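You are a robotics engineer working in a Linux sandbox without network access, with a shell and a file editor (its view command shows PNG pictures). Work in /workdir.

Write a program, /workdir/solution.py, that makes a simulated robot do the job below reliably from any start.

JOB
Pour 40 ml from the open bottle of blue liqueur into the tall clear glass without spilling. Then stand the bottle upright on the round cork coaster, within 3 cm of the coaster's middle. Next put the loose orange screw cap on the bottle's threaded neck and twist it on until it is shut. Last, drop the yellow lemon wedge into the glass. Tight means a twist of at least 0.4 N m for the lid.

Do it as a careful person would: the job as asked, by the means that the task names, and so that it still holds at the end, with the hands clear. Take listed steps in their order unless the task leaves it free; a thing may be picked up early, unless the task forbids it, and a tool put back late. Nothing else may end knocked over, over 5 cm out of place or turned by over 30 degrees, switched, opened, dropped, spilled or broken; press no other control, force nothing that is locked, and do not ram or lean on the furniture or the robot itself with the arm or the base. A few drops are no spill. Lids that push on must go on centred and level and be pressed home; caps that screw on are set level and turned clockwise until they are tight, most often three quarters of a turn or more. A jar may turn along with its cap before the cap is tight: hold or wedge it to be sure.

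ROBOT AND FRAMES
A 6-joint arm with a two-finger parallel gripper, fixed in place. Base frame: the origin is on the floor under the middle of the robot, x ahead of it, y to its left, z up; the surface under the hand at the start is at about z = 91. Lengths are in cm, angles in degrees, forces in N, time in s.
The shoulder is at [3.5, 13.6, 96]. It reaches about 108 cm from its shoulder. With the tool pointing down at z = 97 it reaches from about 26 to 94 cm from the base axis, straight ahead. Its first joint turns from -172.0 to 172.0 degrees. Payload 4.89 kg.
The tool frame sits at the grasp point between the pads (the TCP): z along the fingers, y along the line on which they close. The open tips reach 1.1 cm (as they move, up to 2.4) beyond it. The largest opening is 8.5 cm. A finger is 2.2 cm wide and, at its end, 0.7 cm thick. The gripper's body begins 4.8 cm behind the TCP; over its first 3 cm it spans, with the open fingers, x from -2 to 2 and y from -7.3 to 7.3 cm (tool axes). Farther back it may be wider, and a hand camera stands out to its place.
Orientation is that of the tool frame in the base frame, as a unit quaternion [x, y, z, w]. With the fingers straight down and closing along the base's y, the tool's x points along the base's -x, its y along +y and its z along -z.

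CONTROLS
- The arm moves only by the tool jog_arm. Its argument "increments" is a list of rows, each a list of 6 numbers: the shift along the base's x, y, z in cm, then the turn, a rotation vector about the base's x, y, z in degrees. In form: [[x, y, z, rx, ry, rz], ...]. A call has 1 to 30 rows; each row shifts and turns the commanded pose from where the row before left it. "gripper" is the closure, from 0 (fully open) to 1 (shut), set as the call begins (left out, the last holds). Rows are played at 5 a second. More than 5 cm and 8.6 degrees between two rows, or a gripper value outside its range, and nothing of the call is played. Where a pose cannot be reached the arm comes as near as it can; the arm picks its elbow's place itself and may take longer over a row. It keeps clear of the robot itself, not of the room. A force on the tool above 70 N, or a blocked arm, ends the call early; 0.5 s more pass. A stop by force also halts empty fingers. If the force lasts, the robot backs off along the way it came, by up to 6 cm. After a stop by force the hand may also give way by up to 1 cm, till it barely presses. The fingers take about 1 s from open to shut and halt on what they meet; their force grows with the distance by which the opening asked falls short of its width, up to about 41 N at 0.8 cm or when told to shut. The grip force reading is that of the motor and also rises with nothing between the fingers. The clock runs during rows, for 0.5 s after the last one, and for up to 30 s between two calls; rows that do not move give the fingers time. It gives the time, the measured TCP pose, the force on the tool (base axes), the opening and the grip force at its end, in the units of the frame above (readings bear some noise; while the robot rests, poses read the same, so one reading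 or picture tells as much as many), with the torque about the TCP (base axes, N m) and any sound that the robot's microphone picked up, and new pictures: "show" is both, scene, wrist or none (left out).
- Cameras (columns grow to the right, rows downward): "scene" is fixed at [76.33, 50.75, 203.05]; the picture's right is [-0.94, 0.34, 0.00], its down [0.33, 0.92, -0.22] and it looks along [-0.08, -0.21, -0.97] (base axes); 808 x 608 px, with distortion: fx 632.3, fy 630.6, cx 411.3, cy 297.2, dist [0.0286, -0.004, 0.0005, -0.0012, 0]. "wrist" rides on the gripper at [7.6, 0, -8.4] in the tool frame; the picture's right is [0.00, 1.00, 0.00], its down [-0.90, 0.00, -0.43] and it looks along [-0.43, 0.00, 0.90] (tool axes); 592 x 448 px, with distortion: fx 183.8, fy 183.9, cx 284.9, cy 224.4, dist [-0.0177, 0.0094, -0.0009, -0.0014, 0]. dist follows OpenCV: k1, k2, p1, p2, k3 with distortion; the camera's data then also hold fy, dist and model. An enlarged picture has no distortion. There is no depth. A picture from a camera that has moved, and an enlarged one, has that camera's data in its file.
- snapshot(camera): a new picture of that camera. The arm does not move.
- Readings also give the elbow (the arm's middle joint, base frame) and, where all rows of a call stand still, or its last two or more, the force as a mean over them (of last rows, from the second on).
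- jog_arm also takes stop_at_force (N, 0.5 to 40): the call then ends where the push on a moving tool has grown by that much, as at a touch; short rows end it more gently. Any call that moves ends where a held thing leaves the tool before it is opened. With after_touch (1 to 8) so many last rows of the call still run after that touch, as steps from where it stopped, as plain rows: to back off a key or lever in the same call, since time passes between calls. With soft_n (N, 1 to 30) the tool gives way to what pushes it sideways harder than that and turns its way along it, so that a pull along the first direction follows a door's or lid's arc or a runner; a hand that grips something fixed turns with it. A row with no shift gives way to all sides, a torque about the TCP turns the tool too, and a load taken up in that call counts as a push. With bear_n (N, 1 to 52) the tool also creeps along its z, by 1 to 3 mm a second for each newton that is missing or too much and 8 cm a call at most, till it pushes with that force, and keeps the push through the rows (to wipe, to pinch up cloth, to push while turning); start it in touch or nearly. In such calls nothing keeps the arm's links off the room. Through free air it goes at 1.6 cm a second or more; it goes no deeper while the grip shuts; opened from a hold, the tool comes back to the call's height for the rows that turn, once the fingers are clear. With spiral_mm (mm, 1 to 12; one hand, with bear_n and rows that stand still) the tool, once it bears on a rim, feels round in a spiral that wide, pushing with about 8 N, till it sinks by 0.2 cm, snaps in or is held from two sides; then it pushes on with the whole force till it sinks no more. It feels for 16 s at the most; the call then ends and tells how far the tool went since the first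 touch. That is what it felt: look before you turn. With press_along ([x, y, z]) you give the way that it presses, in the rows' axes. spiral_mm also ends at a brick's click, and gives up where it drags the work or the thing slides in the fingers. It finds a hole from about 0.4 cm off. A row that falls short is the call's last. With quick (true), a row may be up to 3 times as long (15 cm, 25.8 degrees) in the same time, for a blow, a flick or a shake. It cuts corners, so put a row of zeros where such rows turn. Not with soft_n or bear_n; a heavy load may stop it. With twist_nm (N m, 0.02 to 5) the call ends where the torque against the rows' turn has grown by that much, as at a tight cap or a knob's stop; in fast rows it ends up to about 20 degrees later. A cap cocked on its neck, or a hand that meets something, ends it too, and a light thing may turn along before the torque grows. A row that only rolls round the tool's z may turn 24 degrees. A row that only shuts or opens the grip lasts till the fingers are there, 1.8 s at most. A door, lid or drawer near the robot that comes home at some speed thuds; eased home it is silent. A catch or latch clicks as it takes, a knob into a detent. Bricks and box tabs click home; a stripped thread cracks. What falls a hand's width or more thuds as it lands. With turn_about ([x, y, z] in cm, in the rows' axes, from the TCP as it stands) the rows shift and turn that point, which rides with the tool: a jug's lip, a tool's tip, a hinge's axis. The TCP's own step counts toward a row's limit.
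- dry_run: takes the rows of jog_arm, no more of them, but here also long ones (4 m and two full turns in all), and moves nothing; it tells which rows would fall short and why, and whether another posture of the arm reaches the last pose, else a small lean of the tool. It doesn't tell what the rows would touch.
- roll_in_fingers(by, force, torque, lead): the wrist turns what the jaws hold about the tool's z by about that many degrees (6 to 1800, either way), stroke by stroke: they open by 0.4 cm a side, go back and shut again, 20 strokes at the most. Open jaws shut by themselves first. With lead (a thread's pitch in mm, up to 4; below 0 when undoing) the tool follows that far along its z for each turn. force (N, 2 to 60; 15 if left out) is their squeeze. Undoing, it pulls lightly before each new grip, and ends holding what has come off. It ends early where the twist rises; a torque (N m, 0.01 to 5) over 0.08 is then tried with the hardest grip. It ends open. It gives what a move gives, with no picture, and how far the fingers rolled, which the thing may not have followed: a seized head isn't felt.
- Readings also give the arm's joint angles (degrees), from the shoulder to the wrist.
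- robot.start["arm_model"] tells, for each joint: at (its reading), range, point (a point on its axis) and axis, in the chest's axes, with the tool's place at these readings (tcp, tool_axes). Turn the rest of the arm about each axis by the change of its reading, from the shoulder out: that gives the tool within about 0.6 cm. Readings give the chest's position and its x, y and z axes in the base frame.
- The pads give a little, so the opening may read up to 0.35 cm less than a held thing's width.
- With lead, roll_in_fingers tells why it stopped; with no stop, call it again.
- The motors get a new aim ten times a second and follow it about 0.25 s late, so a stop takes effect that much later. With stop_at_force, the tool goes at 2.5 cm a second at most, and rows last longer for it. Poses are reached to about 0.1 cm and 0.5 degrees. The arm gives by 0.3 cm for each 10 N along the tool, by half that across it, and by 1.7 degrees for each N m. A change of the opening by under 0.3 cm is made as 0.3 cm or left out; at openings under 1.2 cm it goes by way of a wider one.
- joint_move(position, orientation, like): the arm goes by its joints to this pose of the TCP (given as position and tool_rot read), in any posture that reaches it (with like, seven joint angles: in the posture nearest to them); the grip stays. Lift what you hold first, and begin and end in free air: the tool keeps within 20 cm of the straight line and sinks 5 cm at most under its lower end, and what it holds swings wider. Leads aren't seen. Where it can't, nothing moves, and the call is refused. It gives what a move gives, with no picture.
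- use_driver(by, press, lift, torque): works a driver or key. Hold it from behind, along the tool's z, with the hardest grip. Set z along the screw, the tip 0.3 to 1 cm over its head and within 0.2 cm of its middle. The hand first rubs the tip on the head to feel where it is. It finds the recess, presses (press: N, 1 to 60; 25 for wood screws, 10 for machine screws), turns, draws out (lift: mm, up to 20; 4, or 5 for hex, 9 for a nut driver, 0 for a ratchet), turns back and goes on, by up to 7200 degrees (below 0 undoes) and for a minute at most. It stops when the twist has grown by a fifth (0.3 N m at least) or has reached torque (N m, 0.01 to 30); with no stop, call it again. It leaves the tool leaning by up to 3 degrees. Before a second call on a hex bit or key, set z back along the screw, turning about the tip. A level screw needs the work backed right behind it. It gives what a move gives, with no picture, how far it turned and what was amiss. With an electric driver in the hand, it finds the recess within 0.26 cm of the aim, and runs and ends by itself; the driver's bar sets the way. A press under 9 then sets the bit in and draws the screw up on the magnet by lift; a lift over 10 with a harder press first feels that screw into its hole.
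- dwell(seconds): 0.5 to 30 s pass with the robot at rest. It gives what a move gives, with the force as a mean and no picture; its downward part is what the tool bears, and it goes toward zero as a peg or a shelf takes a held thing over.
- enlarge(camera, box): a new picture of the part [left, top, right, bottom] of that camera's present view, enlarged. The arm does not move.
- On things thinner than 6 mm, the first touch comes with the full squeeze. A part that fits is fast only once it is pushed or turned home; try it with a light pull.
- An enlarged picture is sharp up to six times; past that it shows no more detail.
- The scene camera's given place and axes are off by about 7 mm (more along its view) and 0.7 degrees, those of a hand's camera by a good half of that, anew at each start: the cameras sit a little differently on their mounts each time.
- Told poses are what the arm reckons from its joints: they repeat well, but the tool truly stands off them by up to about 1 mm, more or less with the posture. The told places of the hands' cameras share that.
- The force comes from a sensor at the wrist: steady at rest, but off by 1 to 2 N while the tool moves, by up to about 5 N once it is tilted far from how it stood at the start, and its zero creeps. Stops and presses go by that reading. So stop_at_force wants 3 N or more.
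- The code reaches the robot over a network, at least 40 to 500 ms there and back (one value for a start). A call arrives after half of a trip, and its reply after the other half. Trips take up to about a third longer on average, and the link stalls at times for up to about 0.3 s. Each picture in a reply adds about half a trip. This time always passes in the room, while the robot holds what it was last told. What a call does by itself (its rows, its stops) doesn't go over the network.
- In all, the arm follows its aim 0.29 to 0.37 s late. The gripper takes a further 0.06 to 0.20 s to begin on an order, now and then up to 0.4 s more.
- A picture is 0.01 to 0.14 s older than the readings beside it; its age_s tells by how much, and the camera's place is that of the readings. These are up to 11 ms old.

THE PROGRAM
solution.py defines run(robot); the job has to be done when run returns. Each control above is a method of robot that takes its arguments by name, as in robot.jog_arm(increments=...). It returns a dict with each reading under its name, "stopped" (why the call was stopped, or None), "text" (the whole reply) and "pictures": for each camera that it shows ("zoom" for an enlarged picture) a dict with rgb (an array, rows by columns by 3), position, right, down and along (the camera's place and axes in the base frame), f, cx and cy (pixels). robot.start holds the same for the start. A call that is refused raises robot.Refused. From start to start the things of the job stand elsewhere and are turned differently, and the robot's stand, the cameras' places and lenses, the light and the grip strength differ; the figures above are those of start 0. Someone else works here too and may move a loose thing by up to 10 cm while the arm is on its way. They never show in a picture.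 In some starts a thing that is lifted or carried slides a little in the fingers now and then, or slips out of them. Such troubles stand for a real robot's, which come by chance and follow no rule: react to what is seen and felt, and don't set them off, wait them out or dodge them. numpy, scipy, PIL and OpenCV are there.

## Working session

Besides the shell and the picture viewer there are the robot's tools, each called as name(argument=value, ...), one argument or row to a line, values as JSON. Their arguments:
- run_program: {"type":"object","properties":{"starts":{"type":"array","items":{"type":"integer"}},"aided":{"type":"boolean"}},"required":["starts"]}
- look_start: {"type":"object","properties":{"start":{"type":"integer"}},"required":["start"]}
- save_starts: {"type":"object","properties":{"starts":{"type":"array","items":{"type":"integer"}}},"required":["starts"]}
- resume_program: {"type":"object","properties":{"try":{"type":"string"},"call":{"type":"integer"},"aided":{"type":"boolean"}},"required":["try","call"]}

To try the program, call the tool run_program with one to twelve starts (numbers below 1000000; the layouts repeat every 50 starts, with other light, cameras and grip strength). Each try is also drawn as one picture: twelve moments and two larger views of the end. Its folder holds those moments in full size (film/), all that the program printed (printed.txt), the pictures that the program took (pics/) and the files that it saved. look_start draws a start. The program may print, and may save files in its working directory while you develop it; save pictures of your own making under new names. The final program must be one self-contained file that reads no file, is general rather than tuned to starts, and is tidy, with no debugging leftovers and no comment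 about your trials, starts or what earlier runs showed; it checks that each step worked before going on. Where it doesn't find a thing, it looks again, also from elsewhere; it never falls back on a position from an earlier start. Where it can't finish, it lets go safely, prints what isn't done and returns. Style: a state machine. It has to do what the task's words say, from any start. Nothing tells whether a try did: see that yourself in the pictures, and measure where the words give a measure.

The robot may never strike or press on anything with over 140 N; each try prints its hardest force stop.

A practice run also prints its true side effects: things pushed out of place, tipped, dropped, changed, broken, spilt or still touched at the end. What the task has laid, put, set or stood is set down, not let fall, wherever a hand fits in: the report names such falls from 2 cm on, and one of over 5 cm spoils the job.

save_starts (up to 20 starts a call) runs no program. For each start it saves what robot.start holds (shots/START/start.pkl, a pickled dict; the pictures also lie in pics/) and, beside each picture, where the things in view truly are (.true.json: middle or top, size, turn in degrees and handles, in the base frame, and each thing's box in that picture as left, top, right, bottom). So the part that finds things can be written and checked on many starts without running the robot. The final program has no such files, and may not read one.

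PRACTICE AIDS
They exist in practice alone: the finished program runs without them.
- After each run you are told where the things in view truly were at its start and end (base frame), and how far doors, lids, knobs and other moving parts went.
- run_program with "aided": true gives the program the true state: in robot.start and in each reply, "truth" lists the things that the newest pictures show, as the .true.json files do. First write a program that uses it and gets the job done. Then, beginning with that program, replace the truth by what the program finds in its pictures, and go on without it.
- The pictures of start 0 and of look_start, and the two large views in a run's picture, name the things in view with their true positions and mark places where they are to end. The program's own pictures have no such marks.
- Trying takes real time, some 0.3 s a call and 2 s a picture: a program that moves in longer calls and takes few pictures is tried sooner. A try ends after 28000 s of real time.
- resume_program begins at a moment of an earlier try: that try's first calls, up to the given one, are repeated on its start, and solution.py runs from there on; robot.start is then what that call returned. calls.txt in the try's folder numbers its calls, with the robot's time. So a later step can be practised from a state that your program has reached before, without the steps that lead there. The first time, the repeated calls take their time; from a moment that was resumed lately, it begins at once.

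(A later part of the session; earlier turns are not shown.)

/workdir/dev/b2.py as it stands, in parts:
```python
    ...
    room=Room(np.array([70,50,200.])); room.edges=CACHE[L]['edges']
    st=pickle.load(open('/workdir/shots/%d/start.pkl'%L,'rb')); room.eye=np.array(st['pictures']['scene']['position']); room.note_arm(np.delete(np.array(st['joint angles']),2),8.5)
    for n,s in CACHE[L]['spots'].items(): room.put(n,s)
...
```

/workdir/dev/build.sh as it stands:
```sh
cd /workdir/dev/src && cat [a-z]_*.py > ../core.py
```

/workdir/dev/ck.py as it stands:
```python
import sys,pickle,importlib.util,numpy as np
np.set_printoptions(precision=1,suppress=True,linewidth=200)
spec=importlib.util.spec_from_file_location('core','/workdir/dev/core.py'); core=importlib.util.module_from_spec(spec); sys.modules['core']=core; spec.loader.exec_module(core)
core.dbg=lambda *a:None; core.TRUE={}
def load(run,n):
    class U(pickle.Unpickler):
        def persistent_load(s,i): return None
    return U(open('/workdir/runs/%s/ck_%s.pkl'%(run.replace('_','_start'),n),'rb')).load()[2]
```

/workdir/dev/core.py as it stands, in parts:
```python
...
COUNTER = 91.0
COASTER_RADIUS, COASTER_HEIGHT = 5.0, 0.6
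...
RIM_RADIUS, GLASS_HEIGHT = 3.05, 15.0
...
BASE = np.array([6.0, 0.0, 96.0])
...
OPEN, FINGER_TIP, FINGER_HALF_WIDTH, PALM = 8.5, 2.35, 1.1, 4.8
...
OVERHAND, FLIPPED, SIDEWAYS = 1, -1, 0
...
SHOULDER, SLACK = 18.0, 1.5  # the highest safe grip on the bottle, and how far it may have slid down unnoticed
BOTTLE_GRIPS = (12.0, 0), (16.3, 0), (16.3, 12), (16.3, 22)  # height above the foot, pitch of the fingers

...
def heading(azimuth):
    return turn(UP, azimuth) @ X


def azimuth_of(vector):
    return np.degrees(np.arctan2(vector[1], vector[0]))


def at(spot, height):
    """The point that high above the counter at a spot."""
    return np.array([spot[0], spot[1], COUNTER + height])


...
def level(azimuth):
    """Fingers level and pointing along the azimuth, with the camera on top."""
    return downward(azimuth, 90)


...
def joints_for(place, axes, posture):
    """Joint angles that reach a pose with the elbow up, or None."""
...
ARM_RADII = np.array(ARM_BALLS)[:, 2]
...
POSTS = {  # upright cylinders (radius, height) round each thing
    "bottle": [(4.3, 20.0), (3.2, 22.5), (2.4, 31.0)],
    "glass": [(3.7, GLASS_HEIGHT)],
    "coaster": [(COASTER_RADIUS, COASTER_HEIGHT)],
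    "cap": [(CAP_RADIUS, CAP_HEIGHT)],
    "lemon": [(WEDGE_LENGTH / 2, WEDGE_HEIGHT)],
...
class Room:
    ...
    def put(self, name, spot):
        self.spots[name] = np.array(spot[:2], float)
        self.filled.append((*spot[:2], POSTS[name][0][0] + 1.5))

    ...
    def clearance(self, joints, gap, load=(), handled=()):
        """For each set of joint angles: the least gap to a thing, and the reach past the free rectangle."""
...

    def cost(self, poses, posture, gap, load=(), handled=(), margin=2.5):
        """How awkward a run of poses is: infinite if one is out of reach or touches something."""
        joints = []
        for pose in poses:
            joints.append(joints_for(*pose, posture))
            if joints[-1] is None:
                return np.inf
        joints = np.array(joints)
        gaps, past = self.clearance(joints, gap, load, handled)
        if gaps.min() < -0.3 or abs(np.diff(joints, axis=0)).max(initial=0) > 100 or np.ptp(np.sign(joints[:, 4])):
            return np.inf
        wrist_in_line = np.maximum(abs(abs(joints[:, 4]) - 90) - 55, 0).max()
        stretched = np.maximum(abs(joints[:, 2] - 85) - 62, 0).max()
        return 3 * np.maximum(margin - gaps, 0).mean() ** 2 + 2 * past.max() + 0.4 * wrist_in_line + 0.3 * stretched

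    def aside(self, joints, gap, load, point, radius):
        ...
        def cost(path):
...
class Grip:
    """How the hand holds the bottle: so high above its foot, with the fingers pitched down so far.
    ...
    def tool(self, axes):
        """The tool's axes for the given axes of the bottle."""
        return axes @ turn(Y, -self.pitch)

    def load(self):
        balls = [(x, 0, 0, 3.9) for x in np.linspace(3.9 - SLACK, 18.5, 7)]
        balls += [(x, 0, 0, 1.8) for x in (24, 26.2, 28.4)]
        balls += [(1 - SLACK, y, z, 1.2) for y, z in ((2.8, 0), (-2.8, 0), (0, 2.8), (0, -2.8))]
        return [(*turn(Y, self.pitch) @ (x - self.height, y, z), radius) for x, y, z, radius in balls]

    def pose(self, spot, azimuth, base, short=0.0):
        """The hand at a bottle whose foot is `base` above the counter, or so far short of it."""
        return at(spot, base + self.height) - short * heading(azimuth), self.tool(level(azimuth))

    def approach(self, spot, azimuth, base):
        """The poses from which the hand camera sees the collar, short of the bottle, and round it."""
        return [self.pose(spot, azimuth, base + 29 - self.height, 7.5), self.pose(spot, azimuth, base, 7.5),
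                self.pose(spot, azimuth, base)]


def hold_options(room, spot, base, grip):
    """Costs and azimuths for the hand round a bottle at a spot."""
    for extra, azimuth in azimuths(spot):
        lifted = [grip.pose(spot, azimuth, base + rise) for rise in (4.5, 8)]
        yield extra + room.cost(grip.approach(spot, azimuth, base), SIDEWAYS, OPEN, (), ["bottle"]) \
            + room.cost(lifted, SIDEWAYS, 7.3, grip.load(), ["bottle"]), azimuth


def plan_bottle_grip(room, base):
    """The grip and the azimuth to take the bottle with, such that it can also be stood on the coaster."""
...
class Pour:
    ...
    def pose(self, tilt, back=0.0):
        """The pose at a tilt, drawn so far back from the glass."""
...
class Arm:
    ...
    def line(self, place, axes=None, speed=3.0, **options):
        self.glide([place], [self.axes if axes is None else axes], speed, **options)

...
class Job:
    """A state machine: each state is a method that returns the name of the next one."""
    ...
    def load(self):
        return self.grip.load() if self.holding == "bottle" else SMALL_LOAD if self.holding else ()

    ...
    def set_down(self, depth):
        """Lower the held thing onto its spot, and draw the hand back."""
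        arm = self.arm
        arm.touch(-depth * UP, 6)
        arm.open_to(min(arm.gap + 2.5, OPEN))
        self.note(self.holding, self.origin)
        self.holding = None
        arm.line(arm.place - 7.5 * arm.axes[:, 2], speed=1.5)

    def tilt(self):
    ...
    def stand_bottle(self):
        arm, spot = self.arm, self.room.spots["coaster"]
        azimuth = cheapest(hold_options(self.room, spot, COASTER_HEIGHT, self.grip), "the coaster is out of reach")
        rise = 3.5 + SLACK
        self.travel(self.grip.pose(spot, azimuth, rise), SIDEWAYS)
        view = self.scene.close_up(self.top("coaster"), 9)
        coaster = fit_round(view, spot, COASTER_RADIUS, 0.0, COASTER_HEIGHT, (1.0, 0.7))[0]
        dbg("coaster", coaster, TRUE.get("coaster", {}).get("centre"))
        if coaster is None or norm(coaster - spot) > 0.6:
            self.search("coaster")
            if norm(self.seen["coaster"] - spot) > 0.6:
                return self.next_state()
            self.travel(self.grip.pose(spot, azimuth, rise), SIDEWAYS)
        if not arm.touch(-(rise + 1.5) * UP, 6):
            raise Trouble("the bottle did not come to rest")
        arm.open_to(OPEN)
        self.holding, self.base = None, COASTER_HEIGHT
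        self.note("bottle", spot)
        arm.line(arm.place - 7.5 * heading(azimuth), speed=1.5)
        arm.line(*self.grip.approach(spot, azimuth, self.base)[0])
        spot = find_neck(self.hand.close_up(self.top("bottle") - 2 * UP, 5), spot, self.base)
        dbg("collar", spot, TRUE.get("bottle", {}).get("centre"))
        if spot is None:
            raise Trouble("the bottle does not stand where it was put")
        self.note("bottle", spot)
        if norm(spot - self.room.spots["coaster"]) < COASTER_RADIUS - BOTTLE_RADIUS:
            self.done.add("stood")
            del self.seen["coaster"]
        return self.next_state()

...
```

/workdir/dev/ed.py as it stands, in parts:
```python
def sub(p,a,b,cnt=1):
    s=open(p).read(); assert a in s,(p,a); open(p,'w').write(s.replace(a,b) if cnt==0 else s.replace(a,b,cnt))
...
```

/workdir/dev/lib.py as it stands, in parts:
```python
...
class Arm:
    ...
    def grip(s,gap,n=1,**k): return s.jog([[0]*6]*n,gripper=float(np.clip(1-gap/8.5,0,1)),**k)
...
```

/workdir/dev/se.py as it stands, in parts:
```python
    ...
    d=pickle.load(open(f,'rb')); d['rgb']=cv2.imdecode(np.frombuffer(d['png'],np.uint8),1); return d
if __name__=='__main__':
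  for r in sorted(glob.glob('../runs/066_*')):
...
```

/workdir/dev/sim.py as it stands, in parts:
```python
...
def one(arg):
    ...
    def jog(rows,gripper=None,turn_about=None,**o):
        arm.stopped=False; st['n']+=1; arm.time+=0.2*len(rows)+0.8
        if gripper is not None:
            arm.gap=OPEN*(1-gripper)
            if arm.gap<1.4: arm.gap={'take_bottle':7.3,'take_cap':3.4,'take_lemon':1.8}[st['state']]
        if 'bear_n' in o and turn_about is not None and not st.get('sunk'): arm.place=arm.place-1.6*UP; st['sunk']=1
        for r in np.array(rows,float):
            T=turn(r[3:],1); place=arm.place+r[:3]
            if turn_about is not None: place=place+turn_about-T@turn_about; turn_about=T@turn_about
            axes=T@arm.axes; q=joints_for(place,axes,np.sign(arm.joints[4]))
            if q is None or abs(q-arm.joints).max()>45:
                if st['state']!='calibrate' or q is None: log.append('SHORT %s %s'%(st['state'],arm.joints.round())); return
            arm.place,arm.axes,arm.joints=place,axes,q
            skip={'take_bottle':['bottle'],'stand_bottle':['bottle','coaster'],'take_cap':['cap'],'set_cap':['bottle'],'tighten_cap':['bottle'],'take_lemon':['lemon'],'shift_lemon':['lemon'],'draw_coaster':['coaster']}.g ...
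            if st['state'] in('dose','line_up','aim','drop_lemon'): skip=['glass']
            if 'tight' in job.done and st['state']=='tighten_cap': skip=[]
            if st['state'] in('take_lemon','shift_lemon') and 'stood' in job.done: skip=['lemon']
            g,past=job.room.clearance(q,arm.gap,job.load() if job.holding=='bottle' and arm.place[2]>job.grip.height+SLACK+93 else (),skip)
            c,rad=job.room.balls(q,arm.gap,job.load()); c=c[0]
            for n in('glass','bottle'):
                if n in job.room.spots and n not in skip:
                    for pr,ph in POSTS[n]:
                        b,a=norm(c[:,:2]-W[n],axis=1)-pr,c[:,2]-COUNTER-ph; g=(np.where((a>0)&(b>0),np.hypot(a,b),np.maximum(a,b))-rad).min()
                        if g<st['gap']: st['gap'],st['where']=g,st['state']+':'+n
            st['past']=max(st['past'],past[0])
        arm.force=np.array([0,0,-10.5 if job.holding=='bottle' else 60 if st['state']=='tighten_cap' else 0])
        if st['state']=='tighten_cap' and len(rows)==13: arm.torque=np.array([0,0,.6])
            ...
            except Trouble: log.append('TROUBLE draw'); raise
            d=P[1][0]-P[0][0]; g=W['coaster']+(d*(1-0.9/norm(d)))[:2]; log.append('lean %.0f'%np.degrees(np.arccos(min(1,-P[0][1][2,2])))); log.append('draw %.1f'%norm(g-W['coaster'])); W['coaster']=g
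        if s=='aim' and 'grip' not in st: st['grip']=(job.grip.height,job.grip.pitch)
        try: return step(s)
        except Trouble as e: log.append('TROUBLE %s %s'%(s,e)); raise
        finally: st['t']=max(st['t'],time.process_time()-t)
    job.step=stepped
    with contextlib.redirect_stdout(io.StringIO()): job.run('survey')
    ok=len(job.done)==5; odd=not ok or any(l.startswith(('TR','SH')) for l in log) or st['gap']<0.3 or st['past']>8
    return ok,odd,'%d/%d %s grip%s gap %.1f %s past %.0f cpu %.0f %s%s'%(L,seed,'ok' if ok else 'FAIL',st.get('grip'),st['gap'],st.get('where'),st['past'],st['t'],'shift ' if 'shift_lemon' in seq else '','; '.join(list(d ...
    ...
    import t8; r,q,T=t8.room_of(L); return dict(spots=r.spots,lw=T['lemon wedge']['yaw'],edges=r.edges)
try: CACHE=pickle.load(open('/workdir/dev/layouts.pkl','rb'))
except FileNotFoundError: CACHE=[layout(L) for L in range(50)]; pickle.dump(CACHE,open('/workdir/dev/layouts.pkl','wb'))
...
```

```bash
cd /workdir/dev; cat src/d_robot.py
```

```text
# ---------------------------------------------------------------- arm and cameras

class Arm:
    """The robot's moves, and its newest readings."""

    def __init__(self, robot):
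        self.robot = robot
        self.note(robot.start)

    def note(self, reply):
        self.time, self.stopped, self.gap = reply["time"], bool(reply["stopped"]), reply["finger_gap"]
        self.place = np.array(reply["position"], float)
        self.axes = Rotation.from_quat(reply["tool_rot"]).as_matrix()
        self.joints = np.delete(np.array(reply["joint angles"], float), 2)
        self.force = np.array(reply.get("mean force", reply["ft_force"]), float)
        self.torque = np.array(reply["wrist_torque"], float)

    def jog(self, rows, **options):
        self.note(self.robot.jog_arm(increments=np.asarray(rows, float).tolist(), **options))

    def rest(self, seconds):
        self.note(self.robot.dwell(seconds=seconds))

    def open_to(self, gap):
        self.jog([STILL] * 3, gripper=float(1 - gap / OPEN))

    def glide(self, places, axes, speed, **options):
        """Pass through poses, easing in and out, at `speed` cm a row; an unasked stop is trouble."""
        places = np.vstack([self.place, places])
        turns = Rotation.from_matrix([self.axes, *axes])
        angles = np.degrees((turns[1:] * turns[:-1].inv()).magnitude())
        marks = np.r_[0, np.cumsum(np.maximum(norm(np.diff(places, axis=0), axis=1), angles / 1.75) / speed + 1e-6)]
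        ends = np.linspace(0, marks[-1], int(marks[-1] / 26) + 2)
        for first, last in zip(ends, ends[1:]):
            count = int(last - first) + 4
            pace = np.minimum(np.minimum(np.arange(count) + 1, count - np.arange(count)), 4)
            stops = np.minimum(first + (last - first) * np.cumsum(pace) / pace.sum(), marks[-1])
            way = np.column_stack([np.interp(stops, marks, column) for column in places.T])
            turning = np.array([self.axes, *Slerp(marks, turns)(stops).as_matrix()])
            self.jog(np.hstack([np.diff(way, axis=0, prepend=[self.place]), turn_between(turning[:-1], turning[1:])]),
                     **options)
            if self.stopped and options:
                return
            if self.stopped or norm(self.place - way[-1]) > 1.5:
                raise Trouble("the arm was held up")

    def line(self, place, axes=None, speed=3.0, **options):
        self.glide([place], [self.axes if axes is None else axes], speed, **options)

    def settle(self, place, axes):
        """Go straight to a pose and take out what is left of the miss."""
        self.line(place, axes)
        if norm(place - self.place) > 0.08 or norm(turn_between(self.axes, axes)) > 0.4:
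            self.line(place, axes)

    def unload(self):
        """Take back what the arm has given under a push from below."""
        for _ in range(3):
            if self.force[2] > 4:
                self.jog([[0, 0, self.force[2] * 0.05 / 5, 0, 0, 0]] * 5)

    def touch(self, shift, force, speed=0.4):
        """Move until something is touched; tells whether it was."""
        self.line(self.place + shift, speed=speed, stop_at_force=force)
        return self.stopped

    def drive(self, joints):
        place, axes, _ = skeleton(joints)
        self.note(self.robot.joint_move(position=place.tolist(), like=np.insert(joints, 2, 0).tolist(),
                                        orientation=Rotation.from_matrix(axes).as_quat().tolist()))
        if self.stopped or abs(self.joints - joints).max() > 10:
            raise Trouble("the wrist did not change its posture")

    def follow(self, corners, speed):
        """Follow a path in joint space. Where the wrist changes its posture, the joints are driven directly."""
        path = joint_path(corners, 2.0)
        for leg in np.split(path, np.flatnonzero(np.diff(np.sign(path[:, 4]))) + 1):
            if leg[0, 4] * self.joints[4] < 0:
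                self.drive(leg[0])
            self.glide(*skeleton(leg)[:2], speed)


class Camera:
    """One of the two cameras, with the correction of its mount."""

    def __init__(self, arm, name):
        self.arm, self.name, self.mount = arm, name, np.zeros(6)
        self.first = View(arm.robot.start["pictures"][name], self.mount)
        self.first_tool = arm.place, arm.axes

    def snapshot(self):
        return View(self.arm.robot.snapshot(camera=self.name)["pictures"][self.name], self.mount)

    def close_up(self, point, radius):
        """An enlarged picture round a point."""
        if self.name == "wrist":
            point = self.first_tool[0] + self.first_tool[1] @ ((point - self.arm.place) @ self.arm.axes)
        ball = self.first.pixels(point + radius * np.vstack([np.eye(3), -np.eye(3)]))
        size = self.first.size
        half = size * np.clip((np.ptp(ball, axis=0) / size).max() * 0.55, 1 / 12, 1 / 2)
        middle = np.clip(self.first.pixels(point), half, size - half)
        box = np.r_[middle - half, middle + half].round().tolist()
        return View(self.arm.robot.enlarge(camera=self.name, box=box)["pictures"]["zoom"], self.mount)


def fit_hand_mount(sightings, spot):
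    """The mount that brings the coaster's outlines, seen in pairs from opposite sides, onto one circle a pair."""
    def misses(values):
        mount, centres = values[:6], values[6:].reshape(-1, 2)
        errors = [mount / (0.3, 0.3, 0.7, 0.35, 0.35, 0.35), (centres[0] - centres[1]) / 0.05]
        for view, points, pair in sightings:
            landed = view.landing(view.rays(points), points[:, 2], mount)
            errors.append((norm(landed - centres[pair], axis=1) - COASTER_RADIUS) / 0.05)
        return np.concatenate(errors)

    fit = least_squares(misses, np.r_[np.zeros(6), spot, spot], loss="soft_l1")
    return fit.x[:6], fit.x[6:8], 0.05 * np.median(abs(fit.fun))


def fit_scene_mount(view, seen, true):
    """The least correction of the fixed camera's mount that puts a point where it truly is."""
    def misses(mount):
        return np.r_[mount / np.repeat([0.7, 0.7], 3), (view.landing(view.rays(seen), seen[2], mount) - true) / 0.05]
    return least_squares(misses, np.zeros(6)).x
```

```bash
cd /workdir/dev; cat > near.py <<'E'
"""true gap between a boxy hand and the glass on the way in to the bottle and out from the coaster"""
import sys
from ck import *
from core import *
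from multiprocessing import Pool
CACHE=pickle.load(open('/workdir/dev/layouts.pkl','rb'))
def box(x,y,z): return np.array(list(itertools.product(*[np.linspace(a,b,int((b-a)/0.4)+2) for a,b in (x,y,z)])))
half=np.vstack([box((-1.1,1.1),(4.25,5.0),(-2.6,1.1)),box((-1.4,1.4),(4.25,6.3),(-4.8,-1.8)),box((-2,2),(3.5,5.6),(-4.8,-3.3)),box((-2,2),(0,7.3),(-7.8,-4.8)),box((-1.4,1.4),(0,7.3),(-10,-7.8))])
cyl=np.array([(4*np.cos(a),4*np.sin(a),z) for a in np.arange(0,6.28,.1) for z in np.arange(-24,-7.7,.4)])
PTS=np.vstack([half,half*(1,-1,1),cyl])
def gap(poses,glass):
    g=9
    for (a,ax),(b,_) in zip(poses,poses[1:]):
        for p in np.linspace(a,b,20):
            P=p+PTS@ax.T; be,ab=norm(P[:,:2]-glass,axis=1)-RIM_RADIUS,P[:,2]-COUNTER-GLASS_HEIGHT
            g=min(g,np.where((be>0)&(ab>0),np.hypot(be,ab),np.maximum(be,ab)).min())
    return g
def one(arg):
    L,seed=arg; rng=np.random.default_rng(1000*L+seed)
    start=pickle.load(open('/workdir/shots/%d/start.pkl'%L,'rb')); start.pop('truth',None)
    class R: pass
    R.start=start; job=Job(R); room=job.room; W=dict(CACHE[L]['spots']); room.edges=CACHE[L]['edges']
    for n,s in W.items(): room.put(n,s)
    if seed:
        for _ in range(200):
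            k=rng.choice(['bottle','coaster']); p=W[k]+rng.uniform(10.5,14)*heading(azimuth_of(BASE[:2]-W[k])+rng.uniform(-60,60))[:2]
            if all(norm(p-v)>3+POSTS[n][0][0]+1 for n,v in W.items() if n!='glass'): break
        W['glass']=p; room.put('glass',p)
    try: grip,az=plan_bottle_grip(room,0.0)
    except Trouble: return L,seed,None,None,-9,-9,0
    g1=gap(grip.approach(W['bottle'],az,0.0),W['glass'])
    past=room.clearance(np.array([joints_for(*p,SIDEWAYS) for p in grip.approach(W['bottle'],az,0.0)]),OPEN)[1].max()
    room.spots.pop('bottle')
    c,az2=min(hold_options(room,W['coaster'],COASTER_HEIGHT,grip))
    g2=gap(grip.approach(W['coaster'],az2,COASTER_HEIGHT),W['glass']) if np.isfinite(c) else -9
    return L,seed,(grip.height,grip.pitch),round(az-azimuth_of(W['bottle']-BASE[:2])),round(g1,2),round(g2,2),round(past,1)
if __name__=='__main__':
    with Pool() as p: res=p.map(one,[(L,s) for L in range(50) for s in eval(sys.argv[1])],1)
    for r in sorted(res,key=lambda r:min(r[4:6]))[:int(sys.argv[2])]: print(*r)
    g=np.array([min(r[4:6]) for r in res]); print('none',(g==-9).sum(),'<0.4',((g>-9)&(g<0.4)).sum(),'<0.8',((g>-9)&(g<0.8)).sum(),'<1.2',((g>-9)&(g<1.2)).sum(),'of',len(g)); print(Counter(r[2] for r in res))
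E
sh build.sh; time OMP_NUM_THREADS=1 python near.py "[0]" 10;  OMP_NUM_THREADS=1 python near.py "[1,2,3,4]" 12
```

```text
20 0 (16.3, 12) 24 -0.0 9 0.0
18 0 (16.3, 12) 0 6.06 0.94 0.0
33 0 (12.0, 0) 72 1.18 1.95 0.0
24 0 (12.0, 0) 0 3.37 9 0.0
5 0 (12.0, 0) 0 9 5.3 0.0
36 0 (12.0, 0) 0 6.77 9 0.0
17 0 (12.0, 0) 0 9 6.97 0.0
1 0 (12.0, 0) 0 9 7.23 0.0
13 0 (12.0, 0) 88 9 7.44 0.0
14 0 (12.0, 0) 0 7.57 9 0.0
none 0 <0.4 1 <0.8 1 <1.2 3 of 50
Counter({(12.0, 0): 48, (16.3, 12): 2})
32 2 (16.3, 0) -16 -0.15 9 0.0
2 1 (16.3, 22) 32 -0.13 8.91 0.0
15 1 (16.3, 22) 0 -0.12 9 0.0
1 3 (16.3, 22) -40 -0.11 9 0.1
1 4 (16.3, 0) 0 8.33 -0.1 0.0
40 1 (16.3, 0) -24 6.55 -0.1 0.0
47 3 (16.3, 0) -24 4.56 -0.1 0.0
48 4 (16.3, 0) 24 -0.09 9 0.0
5 3 (16.3, 12) 32 -0.0 4.07 0.0
16 4 (16.3, 12) 104 -0.0 5.94 0.0
17 2 (16.3, 12) 24 -0.0 3.21 0.0
12 3 (16.3, 12) -16 0.03 9 0.0
none 0 <0.4 25 <0.8 51 <1.2 66 of 200
Counter({(12.0, 0): 128, (16.3, 12): 37, (16.3, 22): 20, (16.3, 0): 15})
real	0m9.013s
user	0m16.817s
sys	0m0.183s
```

```bash
cd /workdir/dev; cat ed.py; python - <<'E'
from ed import *
sub(B,'''    def cost(self, poses, posture, gap, load=(), handled=(), margin=2.5):
        """How awkward a run of poses is: infinite if one is out of reach or touches something."""''',
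'''    def cost(self, poses, posture, gap, load=(), handled=(), margin=2.5, least=-0.3):
        """How awkward a run of poses is: infinite if one is out of reach or touches something.

        Gaps cost a little under `margin`, and much under `least`.
        """''')
sub(B,'''        return 3 * np.maximum(margin - gaps, 0).mean() ** 2 + 2 * past.max() + 0.4 * wrist_in_line + 0.3 * stretched
''','''        return 3 * np.maximum(margin - gaps, 0).mean() ** 2 + 30 * max(least - gaps.min(), 0) + 2 * past.max() \\
            + 0.4 * wrist_in_line + 0.3 * stretched
''')
sub(B,'''        """The hand at a bottle whose foot is `base` above the counter, or so far short of it."""
        return at(spot, base + self.height) - short * heading(azimuth), self.tool(level(azimuth))

    def approach(self, spot, azimuth, base):
        """The poses from which the hand camera sees the collar, short of the bottle, and round it."""
        return [self.pose(spot, azimuth, base + 29 - self.height, 7.5), self.pose(spot, azimuth, base, 7.5),
                self.pose(spot, azimuth, base)]
''','''        """The hand at a bottle whose foot is `base` above the counter, or so far short of it along the fingers."""
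        axes = self.tool(level(azimuth))
        return at(spot, base + self.height) - short * axes[:, 2], axes

    def approach(self, spot, azimuth, base):
        """The poses from which the hand camera sees the collar, short of the bottle, and round it."""
        short, axes = self.pose(spot, azimuth, base, 7.5)
        return [(at(short, base + 29), axes), (short, axes), self.pose(spot, azimuth, base)]
''')
sub(B,'''        lifted = [grip.pose(spot, azimuth, base + rise) for rise in (4.5, 8)]
        yield extra + room.cost(grip.approach(spot, azimuth, base), SIDEWAYS, OPEN, (), ["bottle"]) \\
''','''        way = grip.approach(spot, azimuth, base) + [grip.pose(spot, azimuth, base, short) for short in (2.5, 5)]
        lifted = [grip.pose(spot, azimuth, base + rise) for rise in (4.5, 8)]
        yield extra + room.cost(way, SIDEWAYS, OPEN, (), ["bottle"], least=1.3) \\
''')
sub(J,'''        arm.line(arm.place - 7.5 * heading(azimuth), speed=1.5)
''','''        arm.line(arm.place - 7.5 * arm.axes[:, 2], speed=1.5)
''')
E
sh build.sh; time OMP_NUM_THREADS=1 python near.py "[0]" 5;  OMP_NUM_THREADS=1 python near.py "[1,2,3,4]" 12
```

```text
def sub(p,a,b,cnt=1):
    s=open(p).read(); assert a in s,(p,a); open(p,'w').write(s.replace(a,b) if cnt==0 else s.replace(a,b,cnt))
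def cut(p,a,b,new):
    s=open(p).read(); i=s.index(a); j=s.index(b,i); open(p,'w').write(s[:i]+new+s[j:])
A,B,C,D,J=['/workdir/dev/src/%s.py'%n for n in ('a_head','b_room','c_vision','d_robot','e_job')]
20 0 (16.3, 12) 24 0.5 9 0.0
33 0 (16.3, 12) 80 1.8 2.23 0.0
18 0 (16.3, 12) 0 7.01 2.5 0.0
24 0 (12.0, 0) 0 3.37 9 0.0
5 0 (12.0, 0) 0 9 5.3 0.0
none 0 <0.4 0 <0.8 1 <1.2 1 of 50
Counter({(12.0, 0): 47, (16.3, 12): 3})
24 4 (16.3, 12) -8 0.34 9 0.0
12 3 (16.3, 12) -16 0.69 9 0.0
40 3 (16.3, 22) 0 0.8 1.97 0.0
24 3 (16.3, 0) -32 1.0 9 0.0
20 2 (16.3, 22) -8 1.13 9 0.0
16 4 (16.3, 22) 104 1.15 5.98 0.0
40 2 (16.3, 22) -8 1.18 2.98 0.0
32 2 (16.3, 22) 8 1.25 9 0.0
21 1 (16.3, 22) 0 1.27 9 0.0
10 3 (12.0, 0) -40 4.67 1.3 0.7
5 2 (16.3, 12) 24 4.77 1.31 0.0
7 1 (16.3, 12) -24 6.5 1.31 0.0
none 0 <0.4 1 <0.8 2 <1.2 7 of 200
Counter({(12.0, 0): 102, (16.3, 22): 61, (16.3, 12): 26, (16.3, 0): 11})
real	0m9.697s
user	0m18.508s
sys	0m0.123s
```

```bash
cd /workdir/dev; cat > t20.py <<'E'
from near import *
L=int(sys.argv[1])
start=pickle.load(open('/workdir/shots/%d/start.pkl'%L,'rb')); start.pop('truth',None)
class R: pass
R.start=start; job=Job(R); room=job.room; W=dict(CACHE[L]['spots']); room.edges=CACHE[L]['edges']
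for n,s in W.items(): room.put(n,s)
for h,p in [(16.3,0),(16.3,12),(16.3,17),(16.3,22),(17,12),(17,17),(17.2,8)]:
    grip=Grip(h,p); o=sorted(hold_options(room,W['bottle'],0,grip))[:3]
    print(h,p,[(round(c,1),round(a),round(gap(grip.approach(W['bottle'],a,0),W['glass']),2)) for c,a in o], round(min(hold_options(room,W['coaster'],.6,grip))[0],1))
    a=55.3; print('   ',[None if q is None else q.round().tolist() for q in [joints_for(*x,SIDEWAYS) for x in grip.approach(W['bottle'],a,0)+[grip.pose(W['bottle'],a,8)]]])
E
python t20.py 20; python t20.py 33; grep -n SHOULDER src/*.py; cat notes* 2>/dev/null | head
```

```text
16.3 0 [(inf, -65, np.float64(1.55)), (inf, -57, np.float64(0.88)), (inf, -49, np.float64(-0.15))] 0.0
    [[7.0, 31.0, 63.0, 4.0, -42.0, -0.0], [7.0, 34.0, 76.0, 21.0, -42.0, -0.0], [12.0, 43.0, 61.0, 14.0, -46.0, -0.0], [12.0, 41.0, 53.0, 4.0, -46.0, -0.0]]
16.3 12 [(np.float64(31.2), 55, np.float64(0.5)), (np.float64(31.8), 63, np.float64(0.34)), (inf, -65, np.float64(1.62))] 0.0
    [[7.0, 37.0, 47.0, -24.0, -43.0, -13.0], [7.0, 37.0, 62.0, -8.0, -43.0, -13.0], [12.0, 47.0, 47.0, -12.0, -48.0, -11.0], [12.0, 48.0, 34.0, -24.0, -48.0, -11.0]]
16.3 17 [(np.float64(15.4), 55, np.float64(0.93)), (inf, -65, np.float64(1.68)), (inf, -57, np.float64(1.35))] 0.0
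    [[8.0, 40.0, 38.0, -36.0, -45.0, -18.0], [8.0, 39.0, 55.0, -20.0, -45.0, -18.0], [12.0, 50.0, 39.0, -23.0, -49.0, -15.0], [12.0, 53.0, 22.0, -37.0, -49.0, -15.0]]
16.3 22 [(np.float64(46.2), 47, np.float64(1.06)), (inf, -65, np.float64(1.76)), (inf, -57, np.float64(1.43))] 0.0
    [[8.0, 46.0, 27.0, -48.0, -47.0, -22.0], [8.0, 42.0, 48.0, -31.0, -47.0, -22.0], [13.0, 54.0, 30.0, -35.0, -51.0, -19.0], None]
17 12 [(np.float64(10.5), 63, np.float64(1.04)), (np.float64(16.1), 55, np.float64(1.04)), (inf, -65, np.float64(1.88))] 0.0
    [[7.0, 37.0, 47.0, -24.0, -43.0, -13.0], [7.0, 37.0, 62.0, -9.0, -43.0, -13.0], [12.0, 47.0, 46.0, -13.0, -48.0, -11.0], [12.0, 48.0, 33.0, -25.0, -48.0, -11.0]]
17 17 [(np.float64(10.1), 55, np.float64(1.61)), (np.float64(48.6), 47, np.float64(1.01)), (inf, -65, np.float64(2.0))] 0.0
    [[8.0, 40.0, 38.0, -36.0, -45.0, -18.0], [8.0, 39.0, 55.0, -21.0, -45.0, -18.0], [12.0, 50.0, 38.0, -24.0, -49.0, -15.0], [12.0, 54.0, 20.0, -39.0, -49.0, -15.0]]
17.2 8 [(np.float64(17.4), 63, np.float64(0.89)), (np.float64(25.1), 55, np.float64(0.78)), (inf, -65, np.float64(1.9))] 0.0
    [[7.0, 34.0, 53.0, -15.0, -42.0, -9.0], [7.0, 35.0, 67.0, 0.0, -42.0, -9.0], [12.0, 45.0, 51.0, -4.0, -47.0, -8.0], [12.0, 45.0, 40.0, -16.0, -47.0, -8.0]]
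16.3 0 [(np.float64(7.3), 98, np.float64(2.85)), (np.float64(11.8), 90, np.float64(4.27)), (np.float64(16.5), 82, np.float64(5.4))] 1.1
    [[-53.0, -39.0, 128.0, -1.0, 18.0, 0.0], [-53.0, -35.0, 145.0, 20.0, 18.0, 0.0], [-25.0, -23.0, 140.0, 27.0, -10.0, -0.0], [-25.0, -28.0, 130.0, 12.0, -10.0, -0.0]]
16.3 12 [(np.float64(1.6), 114, np.float64(1.8)), (np.float64(2.0), 106, np.float64(2.19)), (np.float64(2.7), 122, np.float64(1.87))] 0.7
    [[-50.0, -48.0, 126.0, 27.0, 19.0, 38.0], [-50.0, -50.0, 142.0, 42.0, 19.0, 38.0], [-23.0, -11.0, 129.0, -19.0, -17.0, -46.0], [-23.0, -16.0, 120.0, -33.0, -17.0, -46.0]]
16.3 17 [(np.float64(1.2), 106, np.float64(3.0)), (np.float64(1.3), 114, np.float64(2.76)), (np.float64(1.5), 122, np.float64(2.89))] 0.3
    [[-47.0, -51.0, 126.0, 41.0, 21.0, 54.0], [-47.0, -53.0, 142.0, 54.0, 21.0, 54.0], [-22.0, -10.0, 127.0, -27.0, -21.0, -52.0], [-22.0, -15.0, 118.0, -41.0, -21.0, -52.0]]
16.3 22 [(np.float64(0.8), -6, 9), (np.float64(1.2), 106, np.float64(3.78)), (np.float64(1.3), 114, np.float64(3.67))] 0.2
    [[-43.0, -51.0, 127.0, 55.0, 23.0, 68.0], [-43.0, -54.0, 142.0, 68.0, 23.0, 68.0], [-20.0, -10.0, 124.0, -33.0, -26.0, -54.0], [-20.0, -14.0, 115.0, -46.0, -26.0, -54.0]]
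17 12 [(np.float64(1.3), 114, np.float64(2.48)), (np.float64(1.7), 122, np.float64(2.55)), (np.float64(2.0), 106, np.float64(2.77))] 0.3
    [[-50.0, -48.0, 126.0, 27.0, 19.0, 38.0], [-50.0, -50.0, 141.0, 40.0, 19.0, 38.0], [-23.0, -12.0, 129.0, -20.0, -17.0, -46.0], [-23.0, -16.0, 119.0, -34.0, -17.0, -46.0]]
17 17 [(np.float64(1.2), 106, np.float64(3.59)), (np.float64(1.3), 114, np.float64(3.42)), (np.float64(1.5), 122, np.float64(3.56))] 0.2
    [[-47.0, -51.0, 126.0, 41.0, 21.0, 54.0], [-47.0, -53.0, 141.0, 53.0, 21.0, 54.0], [-22.0, -11.0, 126.0, -28.0, -21.0, -52.0], [-22.0, -15.0, 117.0, -42.0, -21.0, -52.0]]
17.2 8 [(np.float64(1.6), 114, np.float64(1.88)), (np.float64(2.5), 106, np.float64(2.25)), (np.float64(2.9), 122, np.float64(1.92))] 0.5
    [[-51.0, -46.0, 126.0, 16.0, 19.0, 25.0], [-51.0, -46.0, 142.0, 31.0, 19.0, 25.0], [-24.0, -14.0, 131.0, -10.0, -13.0, -37.0], [-24.0, -18.0, 121.0, -24.0, -13.0, -37.0]]
src/a_head.py:52:SHOULDER, SLACK = 18.0, 1.5  # the highest safe grip on the bottle, and how far it may have slid down unnoticed
src/e_job.py:387:        if grip.height > SHOULDER:
```

```bash
cd /workdir/dev; python - <<'E'
from ed import *
sub(A,"(16.3, 12), (16.3, 22)  # height above the foot, pitch of the fingers","(16.3, 12), (16.6, 17), (16.6, 24)  # height on the bottle, pitch of the fingers")
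E
sh build.sh; OMP_NUM_THREADS=1 python near.py "[0]" 4;  OMP_NUM_THREADS=1 python near.py "[1,2,3,4]" 6; time OMP_NUM_THREADS=1 python sim.py "range(50)" "[0]"
```

```text
20 0 (16.6, 17) 24 1.22 9 0.0
33 0 (16.3, 12) 80 1.8 2.23 0.0
18 0 (16.3, 12) 0 7.01 2.5 0.0
24 0 (12.0, 0) 0 3.37 9 0.0
none 0 <0.4 0 <0.8 0 <1.2 0 of 50
Counter({(12.0, 0): 47, (16.3, 12): 2, (16.6, 17): 1})
24 4 (16.3, 12) -8 0.34 9 0.0
12 3 (16.3, 12) -16 0.69 9 0.0
24 3 (16.3, 0) -32 1.0 9 0.0
5 3 (16.6, 17) 40 1.11 4.16 0.0
40 3 (16.6, 24) -8 1.12 2.75 0.0
21 1 (16.6, 17) 0 1.13 9 0.0
none 0 <0.4 1 <0.8 2 <1.2 9 of 200
Counter({(12.0, 0): 102, (16.6, 17): 46, (16.3, 12): 28, (16.6, 24): 13, (16.3, 0): 11})
50 of 50
real	2m44.347s
user	5m19.143s
sys	0m2.393s
```

```bash
cd /workdir/dev; sed -i "s/st\['gap'\]<0.3/st['gap']<1.5/" sim.py; OMP_NUM_THREADS=1 python sim.py "range(50)" "[0,1]"
```

```text
0/1 ok grip(12.0, 0) gap 0.6 draw_coaster:glass past 0 cpu 2 moved coaster [76.2 33.8]; lean 40; draw 2.8
1/1 ok grip(12.0, 0) gap 0.8 take_cap:bottle past 0 cpu 2 moved cap [62.5 15.3]
7/0 ok grip(12.0, 0) gap 1.2 take_lemon:glass past 2 cpu 1 shift 
7/1 ok grip(12.0, 0) gap 1.2 take_lemon:glass past 2 cpu 1 shift moved cap [63.7 26.3]
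10/0 ok grip(12.0, 0) gap 1.3 take_lemon:glass past 2 cpu 1 
10/1 ok grip(12.0, 0) gap 1.3 take_lemon:glass past 3 cpu 1 moved coaster [63.3 42.5]
12/1 ok grip(12.0, 0) gap 0.6 take_cap:bottle past 0 cpu 2 moved cap [60.5 12.7]
13/0 ok grip(12.0, 0) gap 0.8 drop_lemon:bottle past 0 cpu 2 
13/1 ok grip(12.0, 0) gap 0.8 drop_lemon:bottle past 0 cpu 2 moved lemon [76.6 15.9]
15/0 ok grip(12.0, 0) gap 1.4 take_cap:bottle past 0 cpu 2 
15/1 ok grip(12.0, 0) gap 0.8 take_cap:bottle past 6 cpu 2 moved coaster [56.9 13. ]
16/0 ok grip(12.0, 0) gap 1.3 take_cap:bottle past 3 cpu 1 
16/1 ok grip(12.0, 0) gap 1.3 take_cap:bottle past 3 cpu 1 moved glass [77.5 19. ]
20/0 ok grip(16.6, 17) gap 0.9 take_bottle:glass past 0 cpu 2 
20/1 ok grip(16.6, 17) gap 0.9 take_bottle:glass past 0 cpu 1 moved lemon [93.2 -7.6]
22/0 ok grip(12.0, 0) gap 1.3 draw_coaster:glass past 0 cpu 1 shift lean 20; draw 4.4
22/1 ok grip(12.0, 0) gap 1.3 drop_lemon:bottle past 0 cpu 1 shift moved coaster [78.2 25.7]
29/0 ok grip(12.0, 0) gap 0.8 drop_lemon:bottle past 1 cpu 1 
30/0 ok grip(12.0, 0) gap 1.1 take_lemon:glass past 0 cpu 2 
32/0 ok grip(12.0, 0) gap 0.4 take_lemon:glass past 0 cpu 2 
32/1 ok grip(12.0, 0) gap 0.4 take_lemon:glass past 0 cpu 2 moved cap [61.5 26.5]
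41/1 ok grip(12.0, 0) gap 0.4 take_lemon:glass past 4 cpu 2 shift moved lemon [86.5 12.8]
44/0 ok grip(12.0, 0) gap 1.1 take_cap:bottle past 0 cpu 2 
44/1 ok grip(12.0, 0) gap 1.3 take_cap:bottle past 0 cpu 2 moved cap [64.8 18. ]
45/0 ok grip(12.0, 0) gap 0.5 drop_lemon:bottle past 2 cpu 2 
100 of 100
```

```bash
cd /workdir/dev; python - <<'E'
s=open('sim.py').read()
s=s.replace("g=(np.where((a>0)&(b>0),np.hypot(a,b),np.maximum(a,b))-rad).min()","G=(np.where((a>0)&(b>0),np.hypot(a,b),np.maximum(a,b))-rad); g=G.min(); i=G.argmin()")
s=s.replace("st['state']+':'+n","st['state']+':'+n+' ball%d r%.1f beside %.1f above %.1f'%(i-len(ARM_RADII),rad[i],b[i],a[i])")
open('sim.py','w').write(s)
E
OMP_NUM_THREADS=1 python sim.py "[(32,0),(45,0),(13,0),(29,0),(30,0),(44,0),(7,0),(10,0),(41,1),(0,1)]" -
```

```text
32/0 ok grip(12.0, 0) gap 0.4 take_lemon:glass ball15 r2.0 beside 2.4 above -2.7 past 0 cpu 2 
45/0 ok grip(12.0, 0) gap 0.5 drop_lemon:bottle ball-14 r6.5 beside 5.4 above 4.4 past 2 cpu 2 
13/0 ok grip(12.0, 0) gap 0.8 drop_lemon:bottle ball6 r2.1 beside 2.5 above 1.4 past 0 cpu 2 
29/0 ok grip(12.0, 0) gap 0.8 drop_lemon:bottle ball-8 r5.3 beside 6.1 above 0.6 past 1 cpu 1 
30/0 ok grip(12.0, 0) gap 1.1 take_lemon:glass ball7 r2.1 beside 3.2 above -6.2 past 0 cpu 1 
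44/0 ok grip(12.0, 0) gap 1.1 take_cap:bottle ball-2 r5.5 beside 6.6 above -3.7 past 0 cpu 2 
7/0 ok grip(12.0, 0) gap 1.2 take_lemon:glass ball17 r3.1 beside 4.3 above -0.4 past 2 cpu 1 shift 
10/0 ok grip(12.0, 0) gap 1.3 take_lemon:glass ball17 r3.1 beside 4.4 above -0.8 past 2 cpu 1 
41/1 ok grip(12.0, 0) gap 0.4 take_lemon:glass ball15 r2.0 beside 2.4 above -0.2 past 4 cpu 2 shift moved lemon [86.5 12.8]
0/1 ok grip(12.0, 0) gap 0.6 draw_coaster:glass ball6 r2.1 beside 2.7 above -4.0 past 0 cpu 2 moved coaster [76.2 33.8]; lean 40; draw 2.8
10 of 10
```

```bash
cd /workdir/dev; sh build.sh; python final.py; cp ../solution.py v5.py; diff v4.py v5.py
```

```text
unused: ['_', '__init__']
undefined: []
long: [] lines 1635
53c53
< BOTTLE_GRIPS = (12.0, 0), (16.3, 0), (16.3, 12), (16.3, 22)  # height above the foot, pitch of the fingers
---
> BOTTLE_GRIPS = (12.0, 0), (16.3, 0), (16.3, 12), (16.6, 17), (16.6, 24)  # height on the bottle, pitch of the fingers
257,258c257,261
<     def cost(self, poses, posture, gap, load=(), handled=(), margin=2.5):
<         """How awkward a run of poses is: infinite if one is out of reach or touches something."""
---
>     def cost(self, poses, posture, gap, load=(), handled=(), margin=2.5, least=-0.3):
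>         """How awkward a run of poses is: infinite if one is out of reach or touches something.
> 
>         Gaps cost a little under `margin`, and much under `least`.
>         """
270c273,274
<         return 3 * np.maximum(margin - gaps, 0).mean() ** 2 + 2 * past.max() + 0.4 * wrist_in_line + 0.3 * stretched
---
>         return 3 * np.maximum(margin - gaps, 0).mean() ** 2 + 30 * max(least - gaps.min(), 0) + 2 * past.max() \
>             + 0.4 * wrist_in_line + 0.3 * stretched
397,398c401,403
<         """The hand at a bottle whose foot is `base` above the counter, or so far short of it."""
<         return at(spot, base + self.height) - short * heading(azimuth), self.tool(level(azimuth))
---
>         """The hand at a bottle whose foot is `base` above the counter, or so far short of it along the fingers."""
>         axes = self.tool(level(azimuth))
>         return at(spot, base + self.height) - short * axes[:, 2], axes
402,403c407,408
<         return [self.pose(spot, azimuth, base + 29 - self.height, 7.5), self.pose(spot, azimuth, base, 7.5),
<                 self.pose(spot, azimuth, base)]
---
>         short, axes = self.pose(spot, azimuth, base, 7.5)
>         return [(at(short, base + 29), axes), (short, axes), self.pose(spot, azimuth, base)]
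408a414
>         way = grip.approach(spot, azimuth, base) + [grip.pose(spot, azimuth, base, short) for short in (2.5, 5)]
410c416
<         yield extra + room.cost(grip.approach(spot, azimuth, base), SIDEWAYS, OPEN, (), ["bottle"]) \
---
>         yield extra + room.cost(way, SIDEWAYS, OPEN, (), ["bottle"], least=1.3) \
1449c1455
<         arm.line(arm.place - 7.5 * heading(azimuth), speed=1.5)
---
>         arm.line(arm.place - 7.5 * arm.axes[:, 2], speed=1.5)
```

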